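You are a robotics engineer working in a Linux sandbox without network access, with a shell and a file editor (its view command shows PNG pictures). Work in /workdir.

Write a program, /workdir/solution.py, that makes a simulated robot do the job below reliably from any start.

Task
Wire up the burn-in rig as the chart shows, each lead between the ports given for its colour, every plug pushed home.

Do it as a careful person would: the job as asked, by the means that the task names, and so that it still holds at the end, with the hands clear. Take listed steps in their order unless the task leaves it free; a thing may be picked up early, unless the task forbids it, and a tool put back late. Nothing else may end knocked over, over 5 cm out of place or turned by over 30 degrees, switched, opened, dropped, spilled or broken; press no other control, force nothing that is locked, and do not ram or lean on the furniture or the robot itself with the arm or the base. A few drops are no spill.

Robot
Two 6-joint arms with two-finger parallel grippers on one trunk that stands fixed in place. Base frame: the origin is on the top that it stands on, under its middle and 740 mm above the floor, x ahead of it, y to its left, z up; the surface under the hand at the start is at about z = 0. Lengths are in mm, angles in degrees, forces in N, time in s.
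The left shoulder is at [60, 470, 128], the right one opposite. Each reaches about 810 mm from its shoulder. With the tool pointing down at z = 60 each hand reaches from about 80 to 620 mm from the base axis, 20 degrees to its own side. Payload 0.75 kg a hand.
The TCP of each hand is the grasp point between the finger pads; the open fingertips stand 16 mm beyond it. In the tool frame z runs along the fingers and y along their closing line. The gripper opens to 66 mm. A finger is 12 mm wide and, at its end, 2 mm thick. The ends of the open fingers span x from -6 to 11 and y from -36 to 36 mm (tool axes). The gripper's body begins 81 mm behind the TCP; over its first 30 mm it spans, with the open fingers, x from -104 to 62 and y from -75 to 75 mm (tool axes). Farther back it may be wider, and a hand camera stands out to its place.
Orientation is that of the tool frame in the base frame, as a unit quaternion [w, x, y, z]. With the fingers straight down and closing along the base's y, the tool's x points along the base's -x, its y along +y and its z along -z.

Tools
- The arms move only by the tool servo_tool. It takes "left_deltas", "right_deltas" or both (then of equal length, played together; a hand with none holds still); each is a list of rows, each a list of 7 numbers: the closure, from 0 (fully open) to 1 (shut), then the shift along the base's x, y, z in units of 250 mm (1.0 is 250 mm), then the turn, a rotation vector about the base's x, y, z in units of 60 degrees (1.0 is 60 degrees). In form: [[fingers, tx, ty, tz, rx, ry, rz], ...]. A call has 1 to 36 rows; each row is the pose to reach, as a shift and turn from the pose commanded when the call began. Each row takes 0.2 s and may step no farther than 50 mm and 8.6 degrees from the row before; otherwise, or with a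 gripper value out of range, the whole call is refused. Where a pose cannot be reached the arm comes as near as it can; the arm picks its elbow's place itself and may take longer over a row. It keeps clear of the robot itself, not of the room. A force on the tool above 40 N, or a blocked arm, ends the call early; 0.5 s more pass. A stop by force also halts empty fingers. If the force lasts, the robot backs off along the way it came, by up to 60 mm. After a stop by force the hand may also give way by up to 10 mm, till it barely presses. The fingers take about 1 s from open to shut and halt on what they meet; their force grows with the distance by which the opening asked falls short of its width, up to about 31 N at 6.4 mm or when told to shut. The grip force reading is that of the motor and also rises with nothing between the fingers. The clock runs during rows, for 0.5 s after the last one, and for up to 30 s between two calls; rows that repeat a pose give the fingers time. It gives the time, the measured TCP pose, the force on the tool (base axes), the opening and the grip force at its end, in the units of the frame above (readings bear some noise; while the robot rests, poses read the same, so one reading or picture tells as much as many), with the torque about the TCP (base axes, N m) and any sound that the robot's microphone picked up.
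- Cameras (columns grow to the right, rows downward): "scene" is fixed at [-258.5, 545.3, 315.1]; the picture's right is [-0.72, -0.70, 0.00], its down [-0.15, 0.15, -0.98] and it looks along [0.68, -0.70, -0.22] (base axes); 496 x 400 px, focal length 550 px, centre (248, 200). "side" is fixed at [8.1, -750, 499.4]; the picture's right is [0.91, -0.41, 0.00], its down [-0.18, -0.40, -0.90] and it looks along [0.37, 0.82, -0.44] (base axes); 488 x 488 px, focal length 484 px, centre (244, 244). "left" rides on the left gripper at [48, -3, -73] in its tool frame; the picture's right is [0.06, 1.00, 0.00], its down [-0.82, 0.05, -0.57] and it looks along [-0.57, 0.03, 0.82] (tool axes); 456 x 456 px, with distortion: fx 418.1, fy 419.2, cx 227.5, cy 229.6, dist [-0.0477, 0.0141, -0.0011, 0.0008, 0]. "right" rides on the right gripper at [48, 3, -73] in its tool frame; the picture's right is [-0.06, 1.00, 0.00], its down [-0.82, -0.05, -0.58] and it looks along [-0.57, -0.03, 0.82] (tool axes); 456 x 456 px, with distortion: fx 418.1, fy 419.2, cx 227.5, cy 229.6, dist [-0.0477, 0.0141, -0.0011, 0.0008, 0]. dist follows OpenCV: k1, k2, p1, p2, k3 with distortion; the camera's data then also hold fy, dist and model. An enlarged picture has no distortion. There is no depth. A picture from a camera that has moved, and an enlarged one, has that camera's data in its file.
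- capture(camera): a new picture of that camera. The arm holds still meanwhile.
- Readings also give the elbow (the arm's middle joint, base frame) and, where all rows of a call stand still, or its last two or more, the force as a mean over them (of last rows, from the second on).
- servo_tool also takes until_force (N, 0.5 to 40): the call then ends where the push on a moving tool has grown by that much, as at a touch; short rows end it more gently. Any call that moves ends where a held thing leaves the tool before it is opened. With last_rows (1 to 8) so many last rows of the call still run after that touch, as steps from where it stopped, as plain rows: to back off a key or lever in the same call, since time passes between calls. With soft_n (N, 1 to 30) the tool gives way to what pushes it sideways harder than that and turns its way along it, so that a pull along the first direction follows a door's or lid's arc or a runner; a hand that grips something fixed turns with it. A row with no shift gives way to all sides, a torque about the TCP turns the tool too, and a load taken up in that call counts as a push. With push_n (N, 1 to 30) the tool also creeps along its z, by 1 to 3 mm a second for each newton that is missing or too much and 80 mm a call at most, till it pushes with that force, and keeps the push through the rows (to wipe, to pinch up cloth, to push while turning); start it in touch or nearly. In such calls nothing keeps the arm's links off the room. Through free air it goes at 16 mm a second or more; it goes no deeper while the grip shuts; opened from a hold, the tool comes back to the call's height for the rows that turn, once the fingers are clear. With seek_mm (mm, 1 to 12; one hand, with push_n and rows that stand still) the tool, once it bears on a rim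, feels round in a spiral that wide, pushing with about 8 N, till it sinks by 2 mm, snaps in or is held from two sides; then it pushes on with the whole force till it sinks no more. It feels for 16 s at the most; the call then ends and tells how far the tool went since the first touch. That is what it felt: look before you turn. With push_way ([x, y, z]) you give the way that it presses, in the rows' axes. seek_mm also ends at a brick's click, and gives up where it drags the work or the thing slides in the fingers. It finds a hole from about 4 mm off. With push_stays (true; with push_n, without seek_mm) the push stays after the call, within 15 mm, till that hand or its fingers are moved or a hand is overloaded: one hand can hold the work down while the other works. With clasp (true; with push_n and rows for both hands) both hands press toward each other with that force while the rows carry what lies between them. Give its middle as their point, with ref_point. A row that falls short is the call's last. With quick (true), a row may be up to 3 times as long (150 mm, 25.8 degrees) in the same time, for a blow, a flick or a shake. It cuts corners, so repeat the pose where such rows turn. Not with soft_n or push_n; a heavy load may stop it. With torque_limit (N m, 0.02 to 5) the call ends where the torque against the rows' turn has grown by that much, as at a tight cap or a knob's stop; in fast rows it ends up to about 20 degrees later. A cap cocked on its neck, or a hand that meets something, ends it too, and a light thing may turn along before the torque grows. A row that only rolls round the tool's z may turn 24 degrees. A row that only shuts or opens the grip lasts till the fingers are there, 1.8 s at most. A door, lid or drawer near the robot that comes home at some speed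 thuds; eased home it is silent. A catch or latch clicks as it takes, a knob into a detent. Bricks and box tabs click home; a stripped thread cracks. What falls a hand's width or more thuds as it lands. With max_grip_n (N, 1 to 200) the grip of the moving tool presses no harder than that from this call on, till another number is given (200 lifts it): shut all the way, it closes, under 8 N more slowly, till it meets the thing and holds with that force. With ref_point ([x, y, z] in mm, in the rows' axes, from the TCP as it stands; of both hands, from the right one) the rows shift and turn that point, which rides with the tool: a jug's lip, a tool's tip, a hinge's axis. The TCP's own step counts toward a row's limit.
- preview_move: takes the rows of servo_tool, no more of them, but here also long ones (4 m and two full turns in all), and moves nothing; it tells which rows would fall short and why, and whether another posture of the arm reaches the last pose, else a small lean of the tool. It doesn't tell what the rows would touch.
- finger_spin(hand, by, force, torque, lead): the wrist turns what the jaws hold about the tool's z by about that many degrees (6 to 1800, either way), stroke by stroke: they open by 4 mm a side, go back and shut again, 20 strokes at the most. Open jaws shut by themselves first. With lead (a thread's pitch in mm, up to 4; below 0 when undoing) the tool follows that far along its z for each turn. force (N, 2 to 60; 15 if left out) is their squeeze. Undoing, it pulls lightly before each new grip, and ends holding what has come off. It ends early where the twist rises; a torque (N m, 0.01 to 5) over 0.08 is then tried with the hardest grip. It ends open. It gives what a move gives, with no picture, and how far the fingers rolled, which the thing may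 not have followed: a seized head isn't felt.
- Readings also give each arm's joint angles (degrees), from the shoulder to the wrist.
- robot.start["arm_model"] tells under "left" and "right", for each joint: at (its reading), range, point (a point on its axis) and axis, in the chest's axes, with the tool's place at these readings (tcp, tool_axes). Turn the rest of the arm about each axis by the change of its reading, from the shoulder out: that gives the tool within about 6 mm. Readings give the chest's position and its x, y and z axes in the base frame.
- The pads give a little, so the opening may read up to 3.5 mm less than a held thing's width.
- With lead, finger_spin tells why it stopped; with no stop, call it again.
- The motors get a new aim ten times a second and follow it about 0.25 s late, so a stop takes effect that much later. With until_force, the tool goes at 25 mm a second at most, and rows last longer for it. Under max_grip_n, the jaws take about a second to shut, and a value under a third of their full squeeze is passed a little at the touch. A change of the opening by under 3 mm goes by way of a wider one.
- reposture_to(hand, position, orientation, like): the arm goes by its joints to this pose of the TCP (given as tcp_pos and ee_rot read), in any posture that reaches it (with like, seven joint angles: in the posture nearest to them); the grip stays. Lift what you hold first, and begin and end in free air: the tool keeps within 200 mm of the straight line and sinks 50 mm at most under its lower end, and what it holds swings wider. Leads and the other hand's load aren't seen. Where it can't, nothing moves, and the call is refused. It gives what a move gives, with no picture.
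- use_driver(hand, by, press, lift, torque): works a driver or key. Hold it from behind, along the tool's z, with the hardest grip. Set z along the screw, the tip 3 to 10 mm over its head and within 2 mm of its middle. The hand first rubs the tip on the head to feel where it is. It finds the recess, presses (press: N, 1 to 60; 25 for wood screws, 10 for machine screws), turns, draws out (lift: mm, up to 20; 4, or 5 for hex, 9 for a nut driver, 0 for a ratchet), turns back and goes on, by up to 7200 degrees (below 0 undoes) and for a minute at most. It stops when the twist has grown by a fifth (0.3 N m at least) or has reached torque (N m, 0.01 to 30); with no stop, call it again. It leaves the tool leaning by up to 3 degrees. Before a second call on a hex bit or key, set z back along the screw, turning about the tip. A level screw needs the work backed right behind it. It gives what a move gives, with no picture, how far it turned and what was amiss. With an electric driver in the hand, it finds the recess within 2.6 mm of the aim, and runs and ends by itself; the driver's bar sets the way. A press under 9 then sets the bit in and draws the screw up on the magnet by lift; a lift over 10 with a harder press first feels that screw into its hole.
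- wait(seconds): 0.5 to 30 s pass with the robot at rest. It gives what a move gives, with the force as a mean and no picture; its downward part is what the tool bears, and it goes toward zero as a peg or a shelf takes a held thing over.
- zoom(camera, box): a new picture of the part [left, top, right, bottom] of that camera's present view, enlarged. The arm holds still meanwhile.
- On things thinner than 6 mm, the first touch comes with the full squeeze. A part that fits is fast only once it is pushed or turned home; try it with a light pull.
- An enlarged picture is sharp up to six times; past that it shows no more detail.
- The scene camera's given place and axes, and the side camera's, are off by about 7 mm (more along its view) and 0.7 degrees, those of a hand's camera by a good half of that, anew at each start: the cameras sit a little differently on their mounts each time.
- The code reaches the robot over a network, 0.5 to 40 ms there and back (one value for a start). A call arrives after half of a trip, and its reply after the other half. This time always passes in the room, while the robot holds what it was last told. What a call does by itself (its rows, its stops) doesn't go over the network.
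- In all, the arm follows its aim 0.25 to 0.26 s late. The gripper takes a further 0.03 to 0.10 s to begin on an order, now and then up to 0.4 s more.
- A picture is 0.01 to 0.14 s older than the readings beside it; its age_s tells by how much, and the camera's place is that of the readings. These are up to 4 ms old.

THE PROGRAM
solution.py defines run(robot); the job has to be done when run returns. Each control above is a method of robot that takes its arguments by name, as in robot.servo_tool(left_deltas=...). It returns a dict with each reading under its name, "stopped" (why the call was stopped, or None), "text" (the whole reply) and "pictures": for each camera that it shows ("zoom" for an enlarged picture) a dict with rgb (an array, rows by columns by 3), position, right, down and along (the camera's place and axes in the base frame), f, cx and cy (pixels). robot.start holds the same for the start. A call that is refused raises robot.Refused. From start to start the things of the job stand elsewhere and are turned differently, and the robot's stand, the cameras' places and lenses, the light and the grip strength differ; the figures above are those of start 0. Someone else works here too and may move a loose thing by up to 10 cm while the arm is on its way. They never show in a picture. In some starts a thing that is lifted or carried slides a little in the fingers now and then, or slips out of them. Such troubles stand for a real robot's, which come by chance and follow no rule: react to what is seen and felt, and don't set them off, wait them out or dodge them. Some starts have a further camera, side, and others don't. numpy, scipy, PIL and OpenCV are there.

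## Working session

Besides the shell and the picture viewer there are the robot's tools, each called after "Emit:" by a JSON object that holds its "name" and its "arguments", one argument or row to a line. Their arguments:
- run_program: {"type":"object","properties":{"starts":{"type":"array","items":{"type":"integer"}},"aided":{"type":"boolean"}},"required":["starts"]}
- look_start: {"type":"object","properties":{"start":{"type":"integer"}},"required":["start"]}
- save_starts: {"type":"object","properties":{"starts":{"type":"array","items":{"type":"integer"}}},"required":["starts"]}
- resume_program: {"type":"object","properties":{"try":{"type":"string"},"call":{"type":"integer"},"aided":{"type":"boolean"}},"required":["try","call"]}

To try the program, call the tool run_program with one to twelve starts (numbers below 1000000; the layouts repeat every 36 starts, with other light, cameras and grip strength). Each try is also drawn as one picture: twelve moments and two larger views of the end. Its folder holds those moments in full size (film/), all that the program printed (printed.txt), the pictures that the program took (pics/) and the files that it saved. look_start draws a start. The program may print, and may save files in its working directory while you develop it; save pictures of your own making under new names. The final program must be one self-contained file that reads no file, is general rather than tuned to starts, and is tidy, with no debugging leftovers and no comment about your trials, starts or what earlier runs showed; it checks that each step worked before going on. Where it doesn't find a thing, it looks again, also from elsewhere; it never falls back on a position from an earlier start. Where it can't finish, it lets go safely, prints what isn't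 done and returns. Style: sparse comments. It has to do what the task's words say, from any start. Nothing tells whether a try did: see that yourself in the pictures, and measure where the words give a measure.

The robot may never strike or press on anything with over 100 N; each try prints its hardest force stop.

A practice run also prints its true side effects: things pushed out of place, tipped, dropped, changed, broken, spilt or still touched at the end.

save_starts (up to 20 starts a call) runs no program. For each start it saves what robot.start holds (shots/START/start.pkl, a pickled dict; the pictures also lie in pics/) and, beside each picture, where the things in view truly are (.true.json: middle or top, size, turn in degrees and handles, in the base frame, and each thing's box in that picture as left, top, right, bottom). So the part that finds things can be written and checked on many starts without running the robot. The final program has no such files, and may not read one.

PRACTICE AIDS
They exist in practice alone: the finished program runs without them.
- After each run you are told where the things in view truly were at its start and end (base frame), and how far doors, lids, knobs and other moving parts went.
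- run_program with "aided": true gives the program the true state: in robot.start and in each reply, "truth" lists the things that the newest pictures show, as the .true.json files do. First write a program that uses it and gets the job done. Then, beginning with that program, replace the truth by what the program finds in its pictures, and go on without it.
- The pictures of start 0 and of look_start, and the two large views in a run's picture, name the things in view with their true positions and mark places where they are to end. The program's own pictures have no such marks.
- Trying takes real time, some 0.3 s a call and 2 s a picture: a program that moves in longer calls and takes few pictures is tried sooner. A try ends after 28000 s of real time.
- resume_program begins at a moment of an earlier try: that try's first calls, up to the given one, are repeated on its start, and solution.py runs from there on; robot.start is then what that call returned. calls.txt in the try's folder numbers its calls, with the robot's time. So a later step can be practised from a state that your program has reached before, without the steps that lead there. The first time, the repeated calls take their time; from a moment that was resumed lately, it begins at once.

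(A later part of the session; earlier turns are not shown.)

```bash
cd /workdir && cat src/c_arm.py src/d_plug.py
```

```text
def finger_points(gap, depths):
    """Points along the outer edges of both fingers, in the hand's frame."""
    return np.array([[x, side * (gap / 2 + THICKENING * d), TIP_Z - d] for side in (-1, 1) for d in depths
                     for x in (TIP_FRONT - WIDENING * d, TIP_BACK + WIDENING * d)])


BULK = np.vstack([lattice((-104, -50, 0, 62), (-75, -25, 25, 75), (-81, -111)).reshape(-1, 3),
                  lattice([66], (-30, 0, 30), [-60])[0, :, 0], lattice([82], (-30, 0, 30), [-80])[0, :, 0]])


def skyline(P):
    """How high the rig, the units on its docks and the chart behind it stand under some points."""
    x, y = P[..., 0], P[..., 1]
    return np.maximum(np.select([x > 16, x > -3], [64, RIG_TOP + 1]) * (abs(y) < 295), (x - 95) * 4)


def headroom(T, gap, margin=8):
    """How far a hand at this pose is above the bench and the rig; its body and camera keep a margin."""
    fingers, bulk = carry(T, finger_points(gap, range(0, 90, 6))), carry(T, BULK)
    plugs = 30 * (bulk[:, 0] > -50)
    return min((fingers[:, 2] - skyline(fingers)).min(), (bulk[:, 2] - np.maximum(skyline(bulk), plugs)).min() - margin)


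class Arm:
    """One arm: its kinematics, its calibration against the rig, and moves that allow for joint friction."""

    JOINTS = [0, 1, 3, 4, 5, 6]
    # spread of the unknowns: base pose, camera mount, joint zeros, joint gains
    SPREAD = np.r_[300, 300, 6, 0.5, 0.5, 15, 3, 3, 3, 0.4, 0.4, 0.4, 1, 0.7, 0.7, 2, 2, 2, [0.005] * 6]
    # why the arm trails its command: offset of the commanded pose, joint friction, sag, and a rest that drifts
    LAG = np.r_[[0] * 6, 0.17, 0.97, 0.46, 0.19, 0.24, 0.26, 0.28, 0.13, 0.3, [0] * 6]
    LAG_SPREAD = np.r_[2, 2, 3, 1.2, 1, 0.3, 0.04, 0.15, 0.08, 0.05, 0.06, 0.05, 0.05, 0.05, 0.3, [0.05] * 6]
    STIFFNESS = np.array([1.7, 4.5, 4.5, 2, 3, 2])

    def __init__(self, robot, side):
        self.robot, self.side, self.sign = robot, side, 1 if side == 'left' else -1
        start = robot.start
        model = start['arm_model'][side]
        chest = pose(start['chest position'], np.array(start['chest axes']).T)
        self.home = np.array(model['at'])[self.JOINTS]
        self.limits = np.array(model['range'])[self.JOINTS]
        self.points = carry(chest, model['point'])[self.JOINTS]
        axes = np.array(model['axis'])[self.JOINTS] @ chest[:3, :3].T
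        self.axes = axes / norm(axes)[:, None]
        self.tool = pose(carry(chest, model['tcp']),
                         Rotation.from_matrix(chest[:3, :3] @ np.array(model['tool_axes']).T).as_matrix())
        self.opening, self.heard = GAP, set()
        self.read(start)
        self.command = moved(self.reported, 8 * Z)
        self.lag, self.lag_spread = self.LAG.copy(), np.diag(self.LAG_SPREAD ** 2)
        self.mount = inverse(self.reported) @ View(start['pictures'][side]).reported
        self.camera_in_hand = self.mount
        self.fixes, self.x = [], np.zeros(len(self.SPREAD))

    def chain(self, q):
        """The TCP's pose in the base frame and its Jacobian."""
        T, axes, points = np.eye(4), [], []
        for axis, point, angle in zip(self.axes, self.points, q - self.home):
            axes.append(T[:3, :3] @ axis)
            points.append(carry(T, point))
            R = turn(axis * angle)
            T = T @ pose(point - R @ point, R)
        T = T @ self.tool
        return T, np.r_[np.radians(np.cross(axes, T[:3, 3] - points)).T, np.transpose(axes)]

    def camera(self, q):
        """The camera's calibrated pose, with its Jacobians for the joints and for the calibration."""
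        x, q0 = self.x, q - self.home
        T, J = self.chain(q + x[12:18] + x[18:] * q0)
        B = turn(x[3:6])
        T = pose(x[:3], B) @ T
        C = T @ moved(self.mount, x[6:12])
        spin = B @ J[3:]
        J = np.r_[B @ J[:3] + np.radians(np.cross(spin.T, C[:3, 3] - T[:3, 3])).T, spin]
        base = np.eye(6)
        base[:3, 3:] = np.radians(np.cross(np.eye(3), C[:3, 3] - x[:3])).T
        return C, J, np.c_[base, np.kron(np.eye(2), T[:3, :3]), J, J * q0]

    def hand_at(self, q):
        C, J, _ = self.camera(q)
        H = C @ inverse(self.camera_in_hand)
        return H, np.r_[J[:3] + np.radians(np.cross(J[3:].T, H[:3, 3] - C[:3, 3])).T, J[3:]]

    @property
    def base(self):
        return pose(self.x[:3], turn(self.x[3:6]))

    @property
    def hand(self):
        return self.hand_at(self.q)[0]

    def solve(self, T, q, model=None):
        """Joint angles near q for a pose, and what is left of the distance."""
        q, weight = np.array(q, float), np.array([1, 1, 1, 4, 4, 4.0])
        for _ in range(30):
            now, J = (model or self.hand_at)(q)
            miss, J = between(now, T) * weight, J * weight[:, None]
            if norm(miss) < 0.005:
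                break
            step = np.linalg.solve(J.T @ J + 1e-3 * np.eye(6), J.T @ miss)
            q += step * min(1, 20 / abs(step).max())
        return q, norm(miss)

    def posture(self, T, elbow=36):
        """Joint angles for a pose, or None if it is not comfortably within reach."""
        wrist = carry(inverse(self.base) @ T @ inverse(self.tool), self.points[4])
        if norm(wrist - self.points[1]) > 615 or norm(wrist[:2]) < 115 or carry(inverse(self.base), T[:3, 3])[0] < 120:
            return None
        facing = np.degrees(np.arctan2(-T[0, 1], T[1, 1]))
        q, miss = self.solve(T, [50, 15, 95, 0, 70, 50 + self.sign * facing])
        q[5] = wrap(q[5])
        inside = (q > self.limits[:, 0] + 5).all() and (q < self.limits[:, 1] - 5).all()
        return q if miss < 0.1 and inside and elbow < q[2] < 150 and q[4] > 15 and abs(q[3]) < 100 else None

    def reaches(self, *poses):
        return all(self.posture(T) is not None for T in poses)

    def read(self, reply):
        self.reply = reply
        w, *v = reply[self.side + '_ee_rot']
        self.reported = pose(reply[self.side + '_tcp_pos'], Rotation.from_quat([*v, w]).as_matrix())
        self.q = self.solve(self.reported, np.array(reply[self.side + '_joint angles'])[self.JOINTS], self.chain)[0]
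        self.gap, self.force = reply[self.side + '_finger_gap'], np.array(reply[self.side + '_ft_force'])
        self.listen(reply)

    def listen(self, reply):
        """A plug snaps as it goes home and pops as it comes out."""
        for line in reply.get('text', '').splitlines():
            self.heard |= {sound for sound in ('snap', 'pop') if line.startswith('heard') and sound in line}
        return reply

    def calibrate(self, view, information):
        spread = np.linalg.inv(information) + np.diag([0.2, 0.2, 0.2, 0.05, 0.05, 0.05]) ** 2
        if not self.fixes:
            base = view.T @ inverse(view.reported)
            self.x[:6] = between(np.eye(4), base)
        self.fixes.append((view.q, view.T, np.linalg.cholesky(np.linalg.inv(spread)).T))
        for _ in range(4 if len(self.fixes) < 6 else 1):
            H, g = np.diag(self.SPREAD ** -2), -self.x / self.SPREAD ** 2
            for q, T, W in self.fixes[-80:]:
                C, _, G = self.camera(q)
                A, r = W @ G, W @ between(C, T)
                weight = 1 / (1 + r @ r / 60) if len(self.fixes) > 8 else 1
                H, g = H + weight * A.T @ A, g + weight * A.T @ r
            self.x = self.x + np.linalg.solve(H, g)

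    def view(self, picture):
        view = View(picture)
        view.q = self.solve(view.reported @ inverse(self.mount), self.q, self.chain)[0]
        view.T = self.camera(view.q)[0]
        view.hand = view.T @ inverse(self.camera_in_hand)
        view.hide_fingers(self.gap)
        return view

    def look(self, picture=None):
        """A picture from the hand's camera, which also refines the calibration where it shows the rig."""
        view = self.view(picture or self.listen(self.robot.capture(camera=self.side))['pictures'][self.side])
        if self.fixes:
            view.marks, information = locate(view, (30, 5, 3) if len(self.fixes) < 5 else (6, 3))
        else:
            view.marks, information = search_rig(view)
        if len(view.marks) >= 5:
            self.calibrate(view, information)
        view.T = self.camera(view.q)[0]
        view.hand = view.T @ inverse(self.camera_in_hand)
        return view

    def vantage(self, place, distance, lean, yaw):
        """The pose of the hand whose camera sees a place from this direction, or None if it cannot go there."""
        R = attitude(lean - 27, yaw)
        T = pose(place - distance * attitude(lean, yaw)[:, 2] - R @ self.camera_in_hand[:3, 3], R)
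        return T if headroom(T, GAP) > 30 and self.reaches(T) else None

    def find_fingers(self, views):
        """Place the camera on the hand by the open fingertips in its pictures."""
        pixels = finger_corners(views)
        tips = np.array([[x, y, TIP_Z] for y in (-GAP / 2, GAP / 2) for x in (TIP_FRONT, TIP_BACK)])
        guess = moved(self.mount, np.r_[0, 0, 0, self.x[9:12]])
        fit = least_squares(lambda d: np.r_[(views[0].px(tips, moved(guess, d)) - pixels).ravel() / 0.5,
                                            d / [6, 6, 6, 0.3, 0.3, 0.3]], np.zeros(6))
        if abs(fit.fun).max() > 4:
            return False
        self.camera_in_hand = moved(guess, fit.x)
        return True

    def send(self, poses):
        """Command poses one after the other, in steps that the servo allows."""
        rows = []
        for A, B in zip([self.command, *poses], poses):
            d = between(A, B)
            n = 1 + int(max(norm(d[:3]) / 49, norm(d[3:]) / 8.2))
            rows += [between(self.command, moved(A, d * k / n)) for k in range(1, n + 1)]
        rows = np.array(rows[:36])
        deltas = np.insert(rows / [250, 250, 250, 60, 60, 60], 0, max(1 - self.opening / GAP, 0), axis=1)
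        self.read(self.robot.servo_tool(**{self.side + '_deltas': deltas.tolist()}))
        self.command = moved(self.command, rows[-1])
        if self.reply['stopped']:
            self.command = self.aim(self.q, np.zeros(6))
            self.lag_spread[:6, :6] += np.diag([10, 10, 10, 2, 2, 2]) ** 2

    def lag_terms(self, q, way):
        T, J = self.chain(q)
        lever = np.degrees(J[2] - 100 * np.radians(np.cross(J[3:].T, T[:3, 2])[:, 2])) / 100
        return np.c_[-np.linalg.pinv(J) @ block_diag(np.eye(3), T[:3, :3]), np.diag(way),
                     np.diag(lever)[:, [1, 2, 4]], np.eye(6)]

    def aim(self, q, way):
        """The pose to command for the joints to come to rest at q, sliding in the given ways."""
        return self.chain(q + self.lag_terms(q, way) @ self.lag)[0]

    def short_of(self, q):
        return norm((self.hand_at(q)[0] - self.hand)[:3, 3])

    def follow(self, path, hold, touch):
        """Run through joint angles, and learn from where the arm ends up unless a miss of touch mm means contact."""
        steps = np.diff([self.q, *path], axis=0)
        ways = np.tanh(steps / 0.03)
        aims = [self.aim(q, way) for q, way in zip(path, ways)]
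        self.send(aims + aims[-1:] * hold)
        if self.reply['stopped'] or self.short_of(path[-1]) >= touch:
            return
        P, H, miss = self.lag_spread, self.lag_terms(path[-1], ways[-1]), path[-1] - self.q
        kept = np.r_[[1] * 15, [np.exp(-0.05 - abs(steps.sum(0)).max() / 20)] * 6]
        P = P * np.outer(kept, kept) + np.diag((1 - kept ** 2) * 0.12 ** 2)
        miss, self.lag = miss + H @ (self.lag * (1 - kept)), self.lag * kept
        noise = 0.1 + min(0.15, 0.05 * abs(steps[-1]).max()) + self.LAG[6:12] * np.exp(-abs(steps[-2:].sum(0)) / 0.08)
        S = H @ P @ H.T + np.diag(noise ** 2)
        if miss @ np.linalg.solve(S, miss) > 60:
            P[:6, :6] += np.diag([10, 10, 10, 2, 2, 2]) ** 2
            S = H @ P @ H.T + np.diag(noise ** 2)
        gain = np.linalg.solve(S, H @ P).T
        self.lag, self.lag_spread = self.lag + gain @ miss, P - gain @ H @ P
        self.command = pose(self.command[:3, 3] + self.lag[:3], self.command[:3, :3] @ turn(self.lag[3:6]))
        self.lag[:6] = 0

    def line(self, A, B, q, speed):
        d = between(A, B)
        n = int(np.ceil(max(norm(d[:3]) / (0.2 * speed), norm(d[3:]) / 6, 0.5)))
        path = []
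        for k in range(1, n + 1):
            q, miss = self.solve(moved(A, d * k / n), q)
            if miss > 0.5:
                raise Trouble('out of reach')
            path.append(q)
        return path

    def play(self, path, hold=0, touch=np.inf):
        for k in range(0, len(path), 30):
            self.follow(np.array(path[k:k + 30]), hold if k + 30 >= len(path) else 0, touch)
            if self.reply['stopped']:
                raise Trouble(f'the {self.side} arm was stopped: {self.reply["stopped"]}')
        if self.short_of(path[-1]) > 30:
            raise Trouble(f'the {self.side} arm fell short')

    def move(self, *poses, speed=150, hold=0, touch=np.inf):
        """Go in straight lines through poses of the hand."""
        path = [self.q]
        for A, B in zip([self.hand, *poses], poses):
            path += self.line(A, B, path[-1], speed)
        self.play(path[1:], hold, touch)

    def travel(self, T, speed=190, above=45):
        """Go to a pose by the joints, well above the bench and the rig on the way."""
        goal = self.posture(T, elbow=25)
        if goal is None:
            raise Trouble('out of reach')
        shares = np.linspace(0, 1, 25)
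        path = self.q + (goal - self.q) * shares[:, None]
        poses = [self.hand_at(q)[0] for q in path]
        room = np.array([headroom(P, max(self.gap, self.opening), -20) for P in poses])
        wanted = np.minimum(above, np.minimum(room[0] + 150 * shares, room[-1] + 150 * (1 - shares)))
        lifts = (np.maximum(wanted - room, 0)[:, None] - 200 * abs(shares - shares[:, None])).max(0)
        path = [self.q, *(self.solve(moved(P, Z * up), q)[0] for P, q, up in zip(poses, path, lifts)), goal]
        poses = [self.hand_at(q)[0] for q in path]
        steps = np.array([between(A, B) for A, B in zip(poses, poses[1:])])
        times = np.r_[0, np.cumsum(np.max([norm(steps[:, :3]) / (0.2 * speed), norm(steps[:, 3:]) / 6,
                                           abs(np.diff(path, axis=0)).max(1) / 12], 0) + 1e-6)]
        ticks = np.cumsum([0.5, *[1] * int(times[-1]), 0.5, 0.2])
        ticks *= times[-1] / ticks[-1]
        self.play(np.transpose([np.interp(ticks, times, q) for q in np.transpose(path)]), hold=1)

    def arrive(self, T, way, run=4.0):
        """Come to a pose with a short run-up along way, so that every joint slides in from a known side."""
        q = self.solve(T, self.q)[0]
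        d = q - self.solve(moved(T, -run * way), q)[0]
        d = np.sign(d) * np.maximum(abs(d), [0.2, 0.35, 0.35, 0.4, 0.4, 0.4])
        lead_in = self.line(self.hand, self.hand_at(q - 1.15 * d)[0], self.q, 50)
        self.play([*lead_in, *(q - d * np.array([1.15, 0.55, 0.2, 0])[:, None])])
        return between(self.hand, T)

    def press(self, T, force):
        """Aim at a pose and lean on whatever is in the way with a further force."""
        q = self.solve(T, self.q)[0]
        give = np.degrees(self.hand_at(q)[1][:3]).T @ force / 1000 / self.STIFFNESS
        way = np.tanh((q - self.solve(moved(T, -unit(force)), q)[0]) / 0.03)
        goal = between(self.command, self.aim(q + give, way))
        self.send([moved(self.command, goal * share) for share in (0.35, 0.7, 1, 1)])

    def grip(self, opening):
        self.opening = opening
        self.send([self.command])


class Plug:
    """A plug at pose T: origin where the metal tip leaves the body, x along the tip, y across the wide side."""

    def __init__(self, colour, kind, T):
        self.colour, self.kind, self.T = colour, kind, T
        self.length, self.width, self.height, self.radius, self.tip = PLUGS[kind]
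        self.core = np.array([self.length, self.width, self.height]) / 2 - self.radius
        self.centre = -X * self.length / 2
        self.middle, self.tail = carry(T, [self.centre, -X * (self.length + BOOT)])
        self.spine = carry(T, np.linspace(0, -self.length, 4)[:, None] * X)[:, :2]
        self.yaw = np.degrees(np.arctan2(T[1, 0], T[0, 0]))
        self.on_edge = 'usb' in kind and abs(T[2, 1]) > 0.7
        self.breadth = self.height if self.on_edge else self.width
        self.match, self.fill, self.port = 0.0, 0.0, None

    def at(self, T):
        return Plug(self.colour, self.kind, T)

    def lying(self, tail, heading):
        R = turn(Z * np.degrees(np.arctan2(heading[1], heading[0])))
        return self.at(pose([*tail, self.height / 2] + R[:, 0] * (self.length + BOOT), R))

    def shifted(self, d):
        """Its pose after a small move about its middle, in its own axes."""
        R = turn(d[3:])
        return self.T @ pose(d[:3] + self.centre - R @ self.centre, R)

    @cached_property
    def skin(self):
        """Points all over its body and boot."""
        P = lattice(np.linspace(-1, 1, 13), *[np.linspace(-1, 1, 5)] * 2).reshape(-1, 3)
        P = P[abs(P).max(1) == 1] * (self.core + self.radius)
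        inner = P.clip(-self.core, self.core)
        boot = lattice(-self.length - np.arange(2, BOOT + 1, 2), (-2, 2), (-2, 2)).reshape(-1, 3)
        return carry(self.T, np.vstack([self.centre + inner + self.radius * unit(P - inner), boot]))

    def boot_radius(self, x):
        return np.interp(x + self.length, [-BOOT, 0], [2.2, 3.2])

    def clearance(self, P):
        """Distance of points in its own frame from its body and boot."""
        out = abs(P - self.centre) - self.core
        body = norm(np.maximum(out, 0)) + np.minimum(out.max(-1), 0) - self.radius
        x = np.clip(P[..., 0], -self.length - BOOT, -self.length)
        return np.minimum(body, norm(P - x[..., None] * X) - self.boot_radius(x))

    def outline(self, eye, step):
        """Points and normals of its outline as seen from eye, all in its own frame."""
        corners = self.centre + self.core * lattice(*[(-1, 1)] * 3).reshape(8, 3)
        along = unit(self.centre - eye)
        flat = (corners - eye) / ((corners - eye) @ along)[:, None] @ np.linalg.svd([along])[2][1:].T
        a = corners[cv2.convexHull(flat.astype(np.float32), returnPoints=False).ravel()]
        b = np.roll(a, -1, 0)
        n = unit(np.cross(a - eye, b - eye))
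        n *= np.sign(((a - self.centre) * n).sum(1, keepdims=True))
        points, normals = [a], [unit(n + np.roll(n, 1, 0))]
        for k, count in enumerate(np.ceil(norm(b - a) / step).astype(int)):
            points.append(a[k] + (b[k] - a[k]) * (np.arange(count)[:, None] + 0.5) / count)
            normals.append(np.tile(n[k], (count, 1)))
        normals = np.vstack(normals)
        points = np.vstack(points) + self.radius * normals
        x = np.arange(-self.length - BOOT + 1, -self.length - 1, step)[:, None]
        for side in unit(np.cross([X, -X], eye)):
            points = np.vstack([points, x * X + self.boot_radius(x) * side])
            normals = np.vstack([normals, 0 * x + side])
        rays = (points + normals)[:, None] + unit(points - eye)[:, None] * np.arange(-21, 22, 3)[:, None]
        free = self.clearance(rays).min(1) > 0.5
        return points[free], normals[free]

    def edges(self, view, reach):
        """Outline points and normals, where the picture shows them within reach mm, and mm per pixel across."""
        P, N = self.outline(carry(inverse(self.T), view.T[:3, 3]), 1.2)
        uv = view.px(carry(self.T, P))
        n = view.px(carry(self.T, P + N)) - uv
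        shown = view.shows(uv + n) & view.shows(uv - n)
        P, N, uv, n = P[shown], N[shown], uv[shown], n[shown]
        steps = np.linspace(-reach, reach, 41)
        profiles = sample(view.contrasts[self.colour], uv[:, None] + steps[:, None] * n[:, None])
        fall = -np.gradient(profiles, steps, axis=1)
        k = (fall * (1 - 0.5 * (steps / reach) ** 2)).argmax(1).clip(1, 39)
        before, top, after = (fall[np.arange(len(k)), k + i] for i in (-1, 0, 1))
        uv = uv + n * (steps[k] + peak(before, top, after).clip(-1, 1) * reach / 20)[:, None]
        return P, N, uv, n / norm(n)[:, None] ** 2 * ramp(top, 0.08, 0.4)[:, None]

    def fitted(self, views, spread, reaches=(3.5, 2, 1.2)):
        """The plug moved, by about spread at most, to where its outline meets the edges in the views."""
        d, plug = np.zeros(6), self
        for reach in reaches:
            edges = [plug.edges(view, reach) for view in views]

            def misses(d):
                T = self.shifted(d)
                return np.concatenate([((v.px(carry(T, P)) - uv) * n).sum(1) for v, (P, _, uv, n) in zip(views, edges)])

            miss = misses(d)
            J = np.array([misses(d + e) - miss for e in np.eye(6) * 0.05]).T / 0.05
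            prior = np.diag((0.5 / np.array(spread)) ** 2)
            for scale in reach * np.array([0.6, 0.4, 0.3, 0.2, 0.2, 0.2]):
                W = J.T / (1 + (miss / scale) ** 2)
                step = -np.linalg.solve(W @ J + prior, W @ miss + prior @ d)
                d, miss = d + step, miss + J @ step
            plug = self.at(self.shifted(d))
        sharp, weight = np.hstack([[norm(n) > 0, 1 + 2.5 * abs(N[:, 0])] for _, N, _, n in edges])
        plug.match = (sharp * weight) @ (abs(miss) < 0.5) / max(weight.sum(), 50)
        plug.fill = plug.filled(views)
        return plug

    def filled(self, views):
        """How well its body and its boot show in its colour, where nothing else is in front."""
        body = self.centre + self.core * lattice(np.linspace(-1, 1, 9), *[(-1, 0, 1)] * 2).reshape(-1, 3)
        boot = -X * np.arange(self.length + 2, self.length + BOOT + 4)[:, None]
        shares = []
        for P in (carry(self.T, body), carry(self.T, boot)):
            own, bare, shown = sum(np.array([sample(v.paints[self.colour], v.px(P)), sample(v.bare, v.px(P)),
                                             np.ones(len(P))]) @ v.shows(v.px(P)) for v in views)
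            shares.append((own / max(own + bare, 0.7 * shown, 0.7 * len(P)), 1 - bare / max(shown, 1)))
        return min(shares[0][0], 1.3 * shares[1][1])

    @property
    def score(self):
        return self.match * self.fill - 0.06 * abs(self.T[2, 1]) * ('usb' in self.kind)


def seated_in(port):
    plug = Plug(next(c for c in COLOURS if port in CHART[c]), PORTS[port][0], socket(port))
    plug.port = port
    return plug


def spot(views, colour, kind, place, roll, lift):
    """The best match for a plug near a place, lift mm above the bench, and how good it is."""
    plug = Plug(colour, kind, np.eye(4))
    z = abs(turn(X * roll)[2]) @ plug.core + plug.radius
    grid = lattice(np.arange(-plug.length - BOOT, 5, 2), np.arange(-16, 16.1, 1.6), [0]).reshape(-1, 3)
    turns = np.array([turn(Z * yaw) for yaw in range(0, 360, 12)])
    shifts = lattice(*[np.arange(-10, 11, 2.5)] * 2, [z + lift]).reshape(-1, 3) + [*place[:2], 0]
    cells = (grid - plug.centre) @ turns.transpose(0, 2, 1)
    cells = (cells[:, None, :, :2] + (shifts[:, None, :2] - place[:2]) + 48)[..., ::-1].astype(np.float32)
    score = weight = 0
    for view in views:
        uv = view.px(lattice(*[np.arange(-48, 49)] * 2, [z + lift])[:, :, 0] + [*place[:2], 0])
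        shown = view.shows(uv)
        seen = shown[34:63, 34:63].mean()
        if seen < 0.5:
            continue
        rays = (view.T[:3, 3] - shifts.mean(0)) @ turns
        rays = grid[:, None] + (rays / rays[:, 2:])[:, None, None] * np.linspace(-z + 1.5, z - 1.5, 3)[:, None]
        gap = plug.clearance(rays @ turn(X * roll)).min(-1)
        inside = ramp(gap, 0.5, -1) * np.where(grid[:, 0] < -plug.length - 2, 2, 1)
        around = ramp(gap, 0, 1.5) * (gap < 4)
        own, bare = (sample(sample(image, uv) * shown, cells) for image in (view.paints[colour], view.bare))
        score = score + ((own - bare) @ inside[..., None] - own @ around[..., None])[..., 0] / inside.sum(1).mean()
        weight += seen
    if not weight:
        return plug, 0.0
    k, j = np.unravel_index(score.argmax(), score.shape)
    return plug.at(pose(shifts[j] - turns[k] @ plug.centre, turns[k] @ turn(X * roll))), score[k, j] / weight


def blobs(views, colour, middle, reach):
    """Places on the bench where the views show a lump of this colour."""
    grid = lattice(np.arange(max(middle[0] - reach, -420), min(middle[0] + reach, -8), 1.5),
                   np.arange(middle[1] - reach, middle[1] + reach, 1.5), [5])[:, :, 0]
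    total = count = 0
    for view in views:
        uv = view.px(grid)
        shown = view.shows(uv) * ramp(unit(view.T[:3, 3] - grid)[..., 2], 0.4, 0.6)
        total, count = total + sample(view.paints[colour], uv) * shown, count + shown
    paint = total / np.maximum(count, 0.8)
    lumps = cv2.GaussianBlur(paint, (0, 0), 3.5) - cv2.GaussianBlur(paint, (0, 0), 12)
    tops = (lumps == ndimage.maximum_filter(lumps, 13)) & (lumps > 0.26)
    return grid[tops][np.argsort(-lumps[tops])][:6]


def best_views(views, place):
    around = place + lattice((-15, 15), (-15, 15), [0])
    return sorted(views, key=lambda view: -view.merit(around).mean())[:3]


def refitted(views, plug):
    return plug.fitted(best_views(views, plug.middle), [5, 5, 2, 8, 4, 10])


def candidates(views, colour, kinds, middle, reach, known):
    """Batches of plugs that the views may show: those known, those lying at a lump of the colour, those propped up."""
    yield [refitted(views, plug) for plug in known if plug.kind in kinds]
    askew = (0, 45, 90, 135)
    for (lift, rolls), place in product([(0, (0, 90)), (3, askew), (11, askew)], blobs(views, colour, middle, reach)):
        spots = [spot(best_views(views, place), colour, kind, place, roll, lift)
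                 for kind in set(kinds) for roll in (rolls if 'usb' in kind else [0])]
        yield [refitted(views, plug) for plug, score in spots if score > 0.3]


def find_plugs(views, colour, kinds, middle, reach, known):
    """The likeliest plugs of this colour and these kinds within reach of a place."""
    plugs, rest, kinds = [], views, list(kinds)
    while kinds:
        found = []
        for batch in candidates(rest, colour, kinds, middle, reach, known):
            found += [p for p in batch if p.score > 0.3 and all(norm(p.middle - q.middle) > 9 for q in plugs)]
            if any(plug.score > 0.78 for plug in found):
                break
        if not found:
            break
        plugs.append(max(found, key=lambda p: p.score))
        kinds.remove(plugs[-1].kind)
        rest = [view.without(plugs) for view in views]
    if len(plugs) == 2 and norm(plugs[0].middle - plugs[1].middle) < 40:
        plugs[0] = refitted([view.without(plugs[1:]) for view in views], plugs[0])
    return plugs
```

```bash
cd /workdir && cat src/e_clutter.py src/f_bench.py
```

```text
def cable_points(views, colour, grid, pixels, plugs):
    """The points of the grid that lie in the middle of a cable of this colour in the views."""
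    values = []
    for view, uv in zip(views, pixels):
        scale = norm(view.T[:3, 3] - grid.mean(0)) / view.f[0]
        others = np.max([p for c, p in view.paints.items() if c != colour], 0) > 0.5
        blind = view.hidden.copy()
        blind[[0, -1]] = blind[:, [0, -1]] = True
        for plug in plugs:
            if plug.colour == colour:
                blind |= view.covered(plug.skin, 1.2 / scale)
        own = (view.paints[colour] > 0.5) & ~blind & ~others
        inside, outside = (cv2.distanceTransform(m.astype(np.uint8), cv2.DIST_L2, 5) * scale for m in (own, ~own))
        blind |= cv2.dilate((inside > 5).astype(np.uint8), np.ones([int(11 / scale)] * 2)) > 0
        value = np.clip(cv2.GaussianBlur(np.minimum(inside - outside, 1.8), (0, 0), 0.8) + 0.3, -4, 2)
        values.append(sample(np.where(blind, 0, np.where(others, np.maximum(value, -0.3), value)), uv))
    values = np.array(values)
    kept = np.flatnonzero((values.sum(0) > 2.4 + 0.2 * len(views)) & ((values > 1.2).sum(0) >= 2))
    score, votes = values[:, kept].sum(0), values[:, kept] > 0.5
    wins = np.zeros(len(kept))
    for view, uv, vote in zip(views, pixels, votes):
        best = np.zeros(view.grey.shape, np.float32)
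        at = tuple(np.rint(uv[kept][vote]).astype(int).T[::-1])
        np.maximum.at(best, at, score[vote])
        wins[vote] += score[vote] > 0.87 * cv2.dilate(best, np.ones((5, 5)))[at]
    points = grid[kept[wins >= np.maximum(2, votes.sum(0) - 1)]]
    tree = KDTree(points)
    count, pieces = connected_components(tree.sparse_distance_matrix(tree, 3))
    spans = np.array([norm(np.ptp(points[pieces == k], axis=0)) for k in range(count)])
    return points[spans[pieces] > 9]


def above(T):
    """Where a hand comes down from to this pose."""
    return moved(T, -24 * T[:3, 2] + 12 * Z)


class Grasp:
    """Where the hand goes to take hold of something, how wide it opens, and how much speaks against it.

    The fingers come down run mm ahead of the place and slide to it; they draw what they hold back before they lift it.
    """

    def __init__(self, place, yaw, tilt, low=1.0, gap=25.0, run=0, firm=True):
        R = attitude(tilt, yaw)
        pad = np.array([*place[:2], low + (TIP_BACK - TIP_FRONT) / 2 * abs(R[2, 0])])
        self.T = pose(pad - R @ [(TIP_FRONT + TIP_BACK) / 2, 0, TIP_Z], R)
        self.yaw, self.tilt, self.low, self.gap, self.run = yaw, tilt, low, gap, run
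        self.firm, self.back, self.harm, self.cost = firm, 0, 0, 0

    def hindrance(self, points, radii, weights):
        """For each point, how badly the fingers would meet it: from brushing it aside to catching it."""
        x, y, z = ((points - self.T[:3, 3]) @ self.T[:3, :3]).T
        depth = np.maximum(TIP_Z - z, 0)
        beside = np.maximum(TIP_FRONT - x, x - TIP_BACK) - WIDENING * depth
        met = ramp(np.maximum(beside - 0.7, z - TIP_Z) - radii, 0.5, -1.2)
        out = abs(y) - self.gap / 2
        caught = ramp(out + 2 * (radii == 0), 1.8, 0)
        return met * (weights * ramp(out - THICKENING * depth - radii, 1.5, -2) + 5 * caught)


class Clutter:
    """What lies around a place: points along the cables' middles, and the plugs."""

    def __init__(self, views, middle, plugs, reach=70):
        self.plugs = plugs
        grid = lattice(np.arange(middle[0] - reach, min(middle[0] + reach, -12)),
                       np.arange(middle[1] - reach, middle[1] + reach), np.arange(CABLE, 34)).reshape(-1, 3)
        pixels = [view.px(grid).astype(np.float32) for view in views]
        cables = [cable_points(views, colour, grid, pixels, plugs) for colour in COLOURS]
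        colours, points = np.repeat(COLOURS, [len(c) for c in cables]), np.vstack(cables)
        real = np.ones(len(points), bool)
        for plug in plugs:
            local = carry(inverse(plug.T), points)
            real &= plug.clearance(local) > np.where(colours == plug.colour, 1.4, 0.3)
            metal = norm(np.maximum(abs(local - X * plug.tip / 2) - np.r_[plug.tip, HOLES[plug.kind]] / 2, 0))
            real &= ~np.isin(colours, ['black', 'white']) | (metal > 0.5)
        self.colours, self.points = colours[real], points[real]

    def obstacles(self, plug):
        """The points near a plug that are not its own, their radii, and how bad it is to brush them."""
        local = carry(inverse(plug.T), self.points)
        behind = -local[:, 0] - plug.length
        own = (self.colours == plug.colour) & (behind > -1) & (abs(local[:, 1]) < 5 + 0.25 * behind)
        parts = [(self.points[~own], CABLE, 0.8)]
        parts += [(p.skin, *((1, 12) if p.port else (0, 1.5))) for p in self.plugs if p is not plug]
        table = np.vstack([np.c_[points, np.tile(rest, (len(points), 1))] for points, *rest in parts])
        table = table[abs((table[:, :3] - plug.middle) @ turn(Z * plug.yaw)[:, 1]) < 36]
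        return table[:, :3], table[:, 3], table[:, 4]

    def grasps(self, plug):
        """Ways to take the plug, the best first: firmly by its body or, just to shift it, by its boot or its top."""
        points, radii, weights = self.obstacles(plug)
        width, height = plug.breadth, plug.width + plug.height - plug.breadth
        ahead, across, _ = axes = turn(Z * plug.yaw).T
        x, y, z = axes @ (points - plug.T[:3, 3]).T
        on_top = (abs(y) < width / 2 + 1) & (x < plug.tip + 1) & (z > 1.5)
        solid = radii < CABLE
        low = solid | (points[:, 2] < plug.middle[2] - 0.5)
        tilts, boot = (3, 10) if plug.on_edge else (25, 15, 32, 3), -plug.length / 2 - 9
        spots = [*product((0, -5, 5), (0, 1.8, 3.3), [0]), *product([0], [0], (-45, -35, -26, -18, 18, 26, 35)),
                 (boot, 0, 0)]
        found = []

        def rate(grasp, stages, cost):
            harm = np.max([count * grasp.hindrance(points - at * ahead, radii, weights) for at, count in stages], 0)
            grasp.harm = np.sort(np.r_[0, 0, 0, harm])[-3:].mean()
            grasp.cost = grasp.harm + cost + 0.012 * abs(grasp.tilt - tilts[0])
            found.append(grasp)

        for tilt, flip, (along, high, run), *sides in product(tilts, (0, 180), spots, *[(6, 4, 2.5, 1)] * 2):
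            place = carry(plug.T, plug.centre + along * X) + across * (sides[0] - sides[1]) / 2
            grasp = Grasp(place, plug.yaw + flip, tilt, max(place[2] - height / 2 - 0.5, 0) + 0.8 + high,
                          (width if along > boot else 5) + sum(sides), run, firm=along > boot)
            stages = [(run, 1), *((run * share, low) for share in (0, 0.33, 0.67) if run)]
            if grasp.firm and (run < 0 or (on_top & (x > along - plug.length / 2)).any() or plug.T[0, 3] > -plug.tip):
                grasp.back = plug.length / 2 - along + plug.tip + 4
                stages += [(-grasp.back * share, solid) for share in (0.5, 1)]
            rate(grasp, stages, flip / 120 + 0.06 * abs(along) + (0.12 + 0.008 * tilt) * high + 0.6 * (run != 0)
                 + 0.035 * sum((6 - side) ** 2 for side in sides) + (abs(run) + grasp.back) / 80)
        for tilt, yaw, along in product((25, 15, 32, 3, -12), range(-80, 81, 20), (0, -8, 8)):
            place = carry(plug.T, plug.centre + along * X)
            rate(Grasp(place, yaw, tilt, place[2] + height / 2, HOLD, firm=False), [(0, 1)], 2.2 + 0.06 * abs(along))
        return sorted(found, key=lambda g: g.cost)


def blend(views, images, P):
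    """What the images show at some points, going mostly by the nearest and steepest view; 0 where none does."""
    total, weight = 0, 1e-9
    for view, image in zip(views, images):
        share = view.merit(P)[..., None] ** 8
        total, weight = total + share * sample(image, view.px(P)), weight + share
    return total / weight


def trace(views, plugs):
    """Points along the cable from one plug to the other, by way of its farthest bend."""
    grid = lattice(np.arange(-420, -4, 2), np.arange(-450, 470, 2), [0])[:, :, 0]
    node, grid = np.arange(grid[..., 0].size).reshape(grid.shape[:2]), grid.reshape(-1, 3)
    away = np.array([norm((grid - p.tail)[:, :2]) for p in plugs])
    heights = [np.interp(d, [0, 40, 110], [p.tail[2], 0.75 * p.tail[2], 2.5]) for d, p in zip(away, plugs)]
    grid[:, 2] = np.max(heights, 0)
    own, bare = blend(views, [np.dstack([v.paints[plugs[0].colour], v.bare]) for v in views], grid).T
    cost = 0.1 + 2 * (1 - own) ** 2 + 25 * bare ** 4
    i = np.concatenate([n.ravel() for n in (node[:-1], node[:, :-1], node[:-1, :-1], node[:-1, 1:])])
    j = np.concatenate([n.ravel() for n in (node[1:], node[:, 1:], node[1:, 1:], node[1:, :-1])])

    def ways_to(end):
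        graph = coo_matrix(((cost[i] + cost[j]) / 2 * norm(grid[i] - grid[j]), (i, j)), [len(cost)] * 2)
        return dijkstra(graph, directed=False, indices=end, return_predecessors=True)

    ends, legs = away.argmin(1), []
    bend = (away.min(0) - 0.7 * sum(ways_to(end)[0] for end in ends)).argmax()
    for end in ends:
        onward, leg = ways_to(end)[1], [bend]
        while leg[-1] != end:
            leg.append(onward[leg[-1]])
        cost += ndimage.binary_dilation(np.isin(node, leg), np.ones((3, 3))).ravel()
        legs.append(grid[leg])
    return np.vstack([legs[0][:0:-1], legs[1]])


def evened(points):
    """A cable's course on the bench, in equal steps."""
    points = ndimage.gaussian_filter1d(points[:, :2], 1.5, axis=0, mode='nearest')
    length = np.r_[0, np.cumsum(norm(np.diff(points, axis=0)))]
    return np.transpose([np.interp(np.linspace(0, length[-1], 37), length, x) for x in points.T])


def wedge(a, b):
    return a[..., 0] * b[..., 1] - a[..., 1] * b[..., 0]


def crossings(a, b):
    """Where two courses cross, and in which sense."""
    da, db, offset = np.diff(a, axis=0)[:, None], np.diff(b, axis=0), b[:-1] - a[:-1, None]
    sense = wedge(da, db) + 1e-9
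    s, t = wedge(offset, db) / sense, wedge(offset, da) / sense
    hit = (s >= 0) & (s < 1) & (t >= 0) & (t < 1)
    return (a[:-1, None] + s[..., None] * da)[hit], np.sign(sense[hit])


def distance(points, course):
    """How near each point comes to a course."""
    start, step = course[:-1], np.diff(course, axis=0)
    offset = points[..., None, :] - start
    share = ((offset * step).sum(-1) / np.maximum((step * step).sum(-1), 1e-6)).clip(0, 1)
    return norm(offset - share[..., None] * step).min(-1)


def crowds(other, plug):
    """How much another plug is in the way of the fingers; one in a port is up where they are thick."""
    widths = (plug.width + other.width) / 2
    if norm(other.middle - plug.middle) > 60:
        return 0
    if other.port:
        return 2.5 * ramp(abs(other.middle[1] - plug.middle[1]) - widths, 26, 12) * ramp(plug.middle[0], -62, -38)
    return 1.5 * ramp(distance(plug.spine[1:], np.array([other.spine[0], other.tail[:2]])).min() - widths, 11, 2)


class Lead:
    """A lead as it lies or would lie: its two plugs and the course of its cable from the first to the second."""

    def __init__(self, plugs, course, strain=0.0):
        self.colour, self.plugs, self.course, self.strain = plugs[0].colour, plugs, course, strain
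        self.loose, self.bend = [p for p in plugs if not p.port], course[len(course) // 2]

    def after(self, plug, goal):
        """The lead once a plug has been moved. The springy cable settles into an arch, with loose plugs in line."""
        plugs = [goal if p is plug else p for p in self.plugs]
        tails, k = np.array([p.tail[:2] for p in plugs]), plugs.index(goal)
        mate, chord = plugs[1 - k], tails[1] - tails[0]
        span = np.clip(norm(chord), 20, LEAD - 25)
        if not mate.port:
            tails[1 - k] = tails[k] + span * unit(tails[1 - k] - tails[k])
        side = np.sign(wedge(self.course[-1] - self.course[0], self.bend - self.course[0]))
        bulge = unit(chord)[::-1] * [-side, side]
        twist, height = ramp(bulge[0], -0.2, 0.4), np.sqrt((LEAD - 14) ** 2 - span ** 2) / 2
        rise = height * (1 - abs(np.linspace(-1, 1, 150)[:, None]) ** (1 + 260 / span))
        arch = evened(np.linspace(*tails, 150) + (bulge if twist < 1 else -bulge) * rise)
        sheared = self.course + np.linspace(*(tails - self.course[[0, -1]]), len(arch))
        course = sheared + (arch - sheared) * max(ramp(norm(goal.tail - plug.tail), 20, 120), bool(goal.port))
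        plugs = [p if p.port else p.lying(tail, tail - near) for p, tail, near in zip(plugs, tails, course[[7, -8]])]
        strain = 2.5 * twist + 1.5 * ramp(norm(chord), LEAD - 80, LEAD + 10) + (0 if mate.port else crowds(goal, mate))
        return Lead(plugs, course, strain)

    @cached_property
    def ways(self):
        """Each way to plug it in, the best first: what speaks against it, the moves, and the lead as it ends up."""
        found = []
        for plug, port in product(self.loose, CHART[self.colour]):
            if plug.kind == PORTS[port][0] and port not in [p.port for p in self.plugs]:
                lead = self.after(plug, seated_in(port))
                found += [(lead.strain + cost, [(plug, port), *moves], end) for cost, moves, end in lead.ways]
        return sorted(found, key=lambda way: way[0]) or [(0, [], self)]

    @property
    def errands(self):
        """Each loose plug with the port that it had best go to."""
        (first, port), *rest = self.ways[0][1]
        return [(plug, port if plug is first else rest[0][1]) for plug in self.loose]

    def hinders(self, plug):
        return 1.5 * ramp(distance(plug.spine, self.course), 20, 6).mean() + sum(crowds(p, plug) for p in self.plugs)


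def drag(lead, outcome, other, net, count):
    """How badly another loose lead is disturbed when one that passes under it is moved."""
    shift = outcome.course - lead.course
    towards = ramp(unit(shift.mean(0)) @ unit((other.course - lead.course).mean(0)), -0.5, 0.3)
    return ((0.25 + 0.75 * towards) * min(count, 2) + 1.2 * abs(net)) * ramp(norm(shift).mean(), 5, 100)


@lru_cache(512)
def clash(first, second, net, count):
    """What speaks against finishing a lead before another, which it passes under count times, net on balance."""
    done = first.ways[0][2]
    senses = crossings(done.course, second.course)[1]
    far = ramp(norm(done.bend - second.ways[0][2].bend), 180, 330)
    covered = sum(map(done.hinders, second.loose))
    linked = 1 if senses.sum() != net else min(0.3 * (len(senses) > 0) + 0.3 * covered, 1)
    return (sum(map(second.hinders, first.loose)) + drag(first, done, second, net, count) + covered
            + (0.3 + 3.5 * far) * linked)


@lru_cache
def orders(n):
    """All orders of n things, and for each which thing comes before which."""
    orders = np.array(list(permutations(range(n))))
    ranks = orders.argsort(1)
    return orders, ranks[:, :, None] < ranks[:, None, :]


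class Layout:
    """All the leads by colour. under[a, b] tells how often lead a passes under lead b: on balance, and in all."""

    def __init__(self, leads, under):
        self.leads, self.under = leads, under

    def others(self, lead):
        return [other for other in self.leads.values() if other.colour != lead.colour]

    def after(self, lead):
        """The layout once a lead has been brought to lie like this, its plug carried over all the others."""
        under = self.under.copy()
        for other in self.others(lead):
            (net, count), senses = under[lead.colour, other.colour], crossings(lead.course, other.course)[1]
            under[lead.colour, other.colour] = net, min(count, max(len(senses), abs(net)))
            under[other.colour, lead.colour] = net - senses.sum(), max(len(senses) - count, abs(net - senses.sum()))
        return Layout({**self.leads, lead.colour: lead}, under)

    @cached_property
    def outlook(self):
        """For each unfinished lead, how much the leads hinder each other in the best order that begins with it."""
        todo = [lead for lead in self.leads.values() if lead.loose]
        table = {a: [clash(a, b, *self.under[a.colour, b.colour]) if a is not b else 0 for b in todo]
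                 for a in self.leads.values()}
        sequences, before = orders(len(todo))
        costs = (before * [table[a] for a in todo]).sum((1, 2)) + sum(sum(table[a]) for a in table if not a.loose)
        return {lead: costs[sequences[:, 0] == k].min() for k, lead in enumerate(todo)}

    def places(self, plug, shifts):
        """Ways to lay a plug elsewhere, the best first: what speaks against it, how much it eases the job, the plug."""
        lead, found = self.leads[plug.colour], []
        others = self.others(lead)
        for tail in plug.tail[:2] + shifts.reshape(-1, 2):
            new = lead.after(plug, plug.lying(tail, X))
            laid = new.plugs[lead.plugs.index(plug)]
            if -250 < laid.middle[0] < -45 and -300 < laid.middle[1] < 350 and new.strain < 3:
                mess = (min(self.after(new).outlook.values()) + new.strain + 0.5 * sum(o.hinders(laid) for o in others)
                        + sum(drag(lead, new, o, *self.under[lead.colour, o.colour]) for o in others if o.loose)
                        + sum((p.yaw / 100) ** 2 for p in new.loose) + norm(tail - plug.tail[:2]) / 600)
                ease = min(self.outlook.values()) - mess - max(new.ways[0][0] - lead.ways[0][0], 0)
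                found.append((mess + new.ways[0][0], ease, laid))
        return sorted(found, key=lambda place: place[0])


class Bench:
    """What is known of the leads: the loose plugs, those in their ports, and how the cables run."""

    def __init__(self):
        self.loose, self.seated, self.courses = [], {}, {}
        self.under = dict.fromkeys(permutations(COLOURS, 2), (0, 0))

    def open_ports(self, colour):
        return [port for port in CHART[colour] if port not in self.seated]

    def plugs(self, colour=None):
        return [p for p in [*self.seated.values(), *self.loose] if colour in (None, p.colour)]

    def missing(self):
        return [colour for colour in COLOURS if len(self.plugs(colour)) < 2]

    def note(self, views, middle, reach):
        """Bring the list of loose plugs up to date around a place."""
        old, self.loose = self.loose, []
        for colour in filter(self.open_ports, COLOURS):
            kinds = [PORTS[port][0] for port in self.open_ports(colour)]
            known = [p for p in old if p.colour == colour]
            shown = [p for p in known if norm(p.middle[:2] - middle[:2]) < reach
                     and sum(v.shows(v.px(p.skin)).mean() for v in views) > 0.9]
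            found = [p for p in find_plugs(views, colour, kinds, middle, reach, shown)
                     if p.score > (0.45 if any(norm(p.middle - q.middle) < 5 for q in shown) else 0.55)]
            rated = [(p.score, p) for p in found]
            rated += [(0.7 * p.score, p) for p in known
                      if p not in shown and all(norm(p.middle - q.middle) > 9 for q in found)]
            rated.sort(key=lambda entry: -entry[0])
            for kind in sorted(set(kinds)):
                self.loose += [p for _, p in rated if p.kind == kind][:kinds.count(kind)]

    def follow_cables(self, views):
        """Trace every lead whose ends are known, and see which is on top where they cross."""
        traces = {colour: trace(views, self.plugs(colour)) for colour in COLOURS if colour not in self.missing()}
        self.courses = {colour: evened(points) for colour, points in traces.items()}

        def hidden(a, b, places):
            own, foreign = blend(views, [np.dstack([v.paints[a], v.paints[b]]) for v in views], traces[a]).T
            near = 1 / (1 + (norm(traces[a][:, :2] - places[:, None]) / 8) ** 3)
            return near @ np.maximum(1.3 * foreign - own, 0)

        self.under = dict.fromkeys(self.under, (0, 0))
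        for a, b in permutations(traces, 2):
            places, senses = crossings(self.courses[a], self.courses[b])
            if len(places):
                below = hidden(a, b, places) > hidden(b, a, places)
                self.under[a, b] = senses[below].sum(), below.sum()

    def layout(self):
        """The leads as they lie now. One whose cable has not been traced is taken to run straight back from a plug."""
        leads = {}
        for colour in filter(self.plugs, COLOURS):
            plugs = self.plugs(colour)
            course = self.courses.get(colour, plugs[0].tail[:2] - np.linspace(0, 100, 37)[:, None] * plugs[0].T[:2, 0])
            if len(plugs) == 1:
                plugs.append(plugs[0].lying(max(course[[0, -1]], key=lambda end: norm(end - plugs[0].tail[:2])), X))
                plugs[1].port = 'unknown'
            tails = np.array([p.tail[:2] for p in plugs])
            if norm(tails - course[[0, -1]]).sum() > norm(tails - course[[-1, 0]]).sum():
                plugs.reverse()
            leads[colour] = Lead(plugs, course)
        return Layout(leads, self.under)

    def tautens(self, place, shift):
        """Whether fingers that make this shift low over the bench could drag a finished lead out of its ports."""
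        way = np.array([place, place + shift + 12 * unit(shift)])[:, :2]
        return any(not self.open_ports(colour) and distance(course, way).min() < 15
                   and norm(course[[0, -1]] - way[1]).sum() > max(LEAD - 25, norm(course[[0, -1]] - way[0]).sum())
                   for colour, course in self.courses.items())

    def move(self, plug, goal):
        layout = self.layout()
        lead = layout.leads[plug.colour].after(plug, goal)
        self.courses[plug.colour], self.under = lead.course, layout.after(lead).under
        self.loose = [p for p in self.loose if p.colour != plug.colour] + lead.loose
        if goal.port:
            self.seated[goal.port] = goal
```

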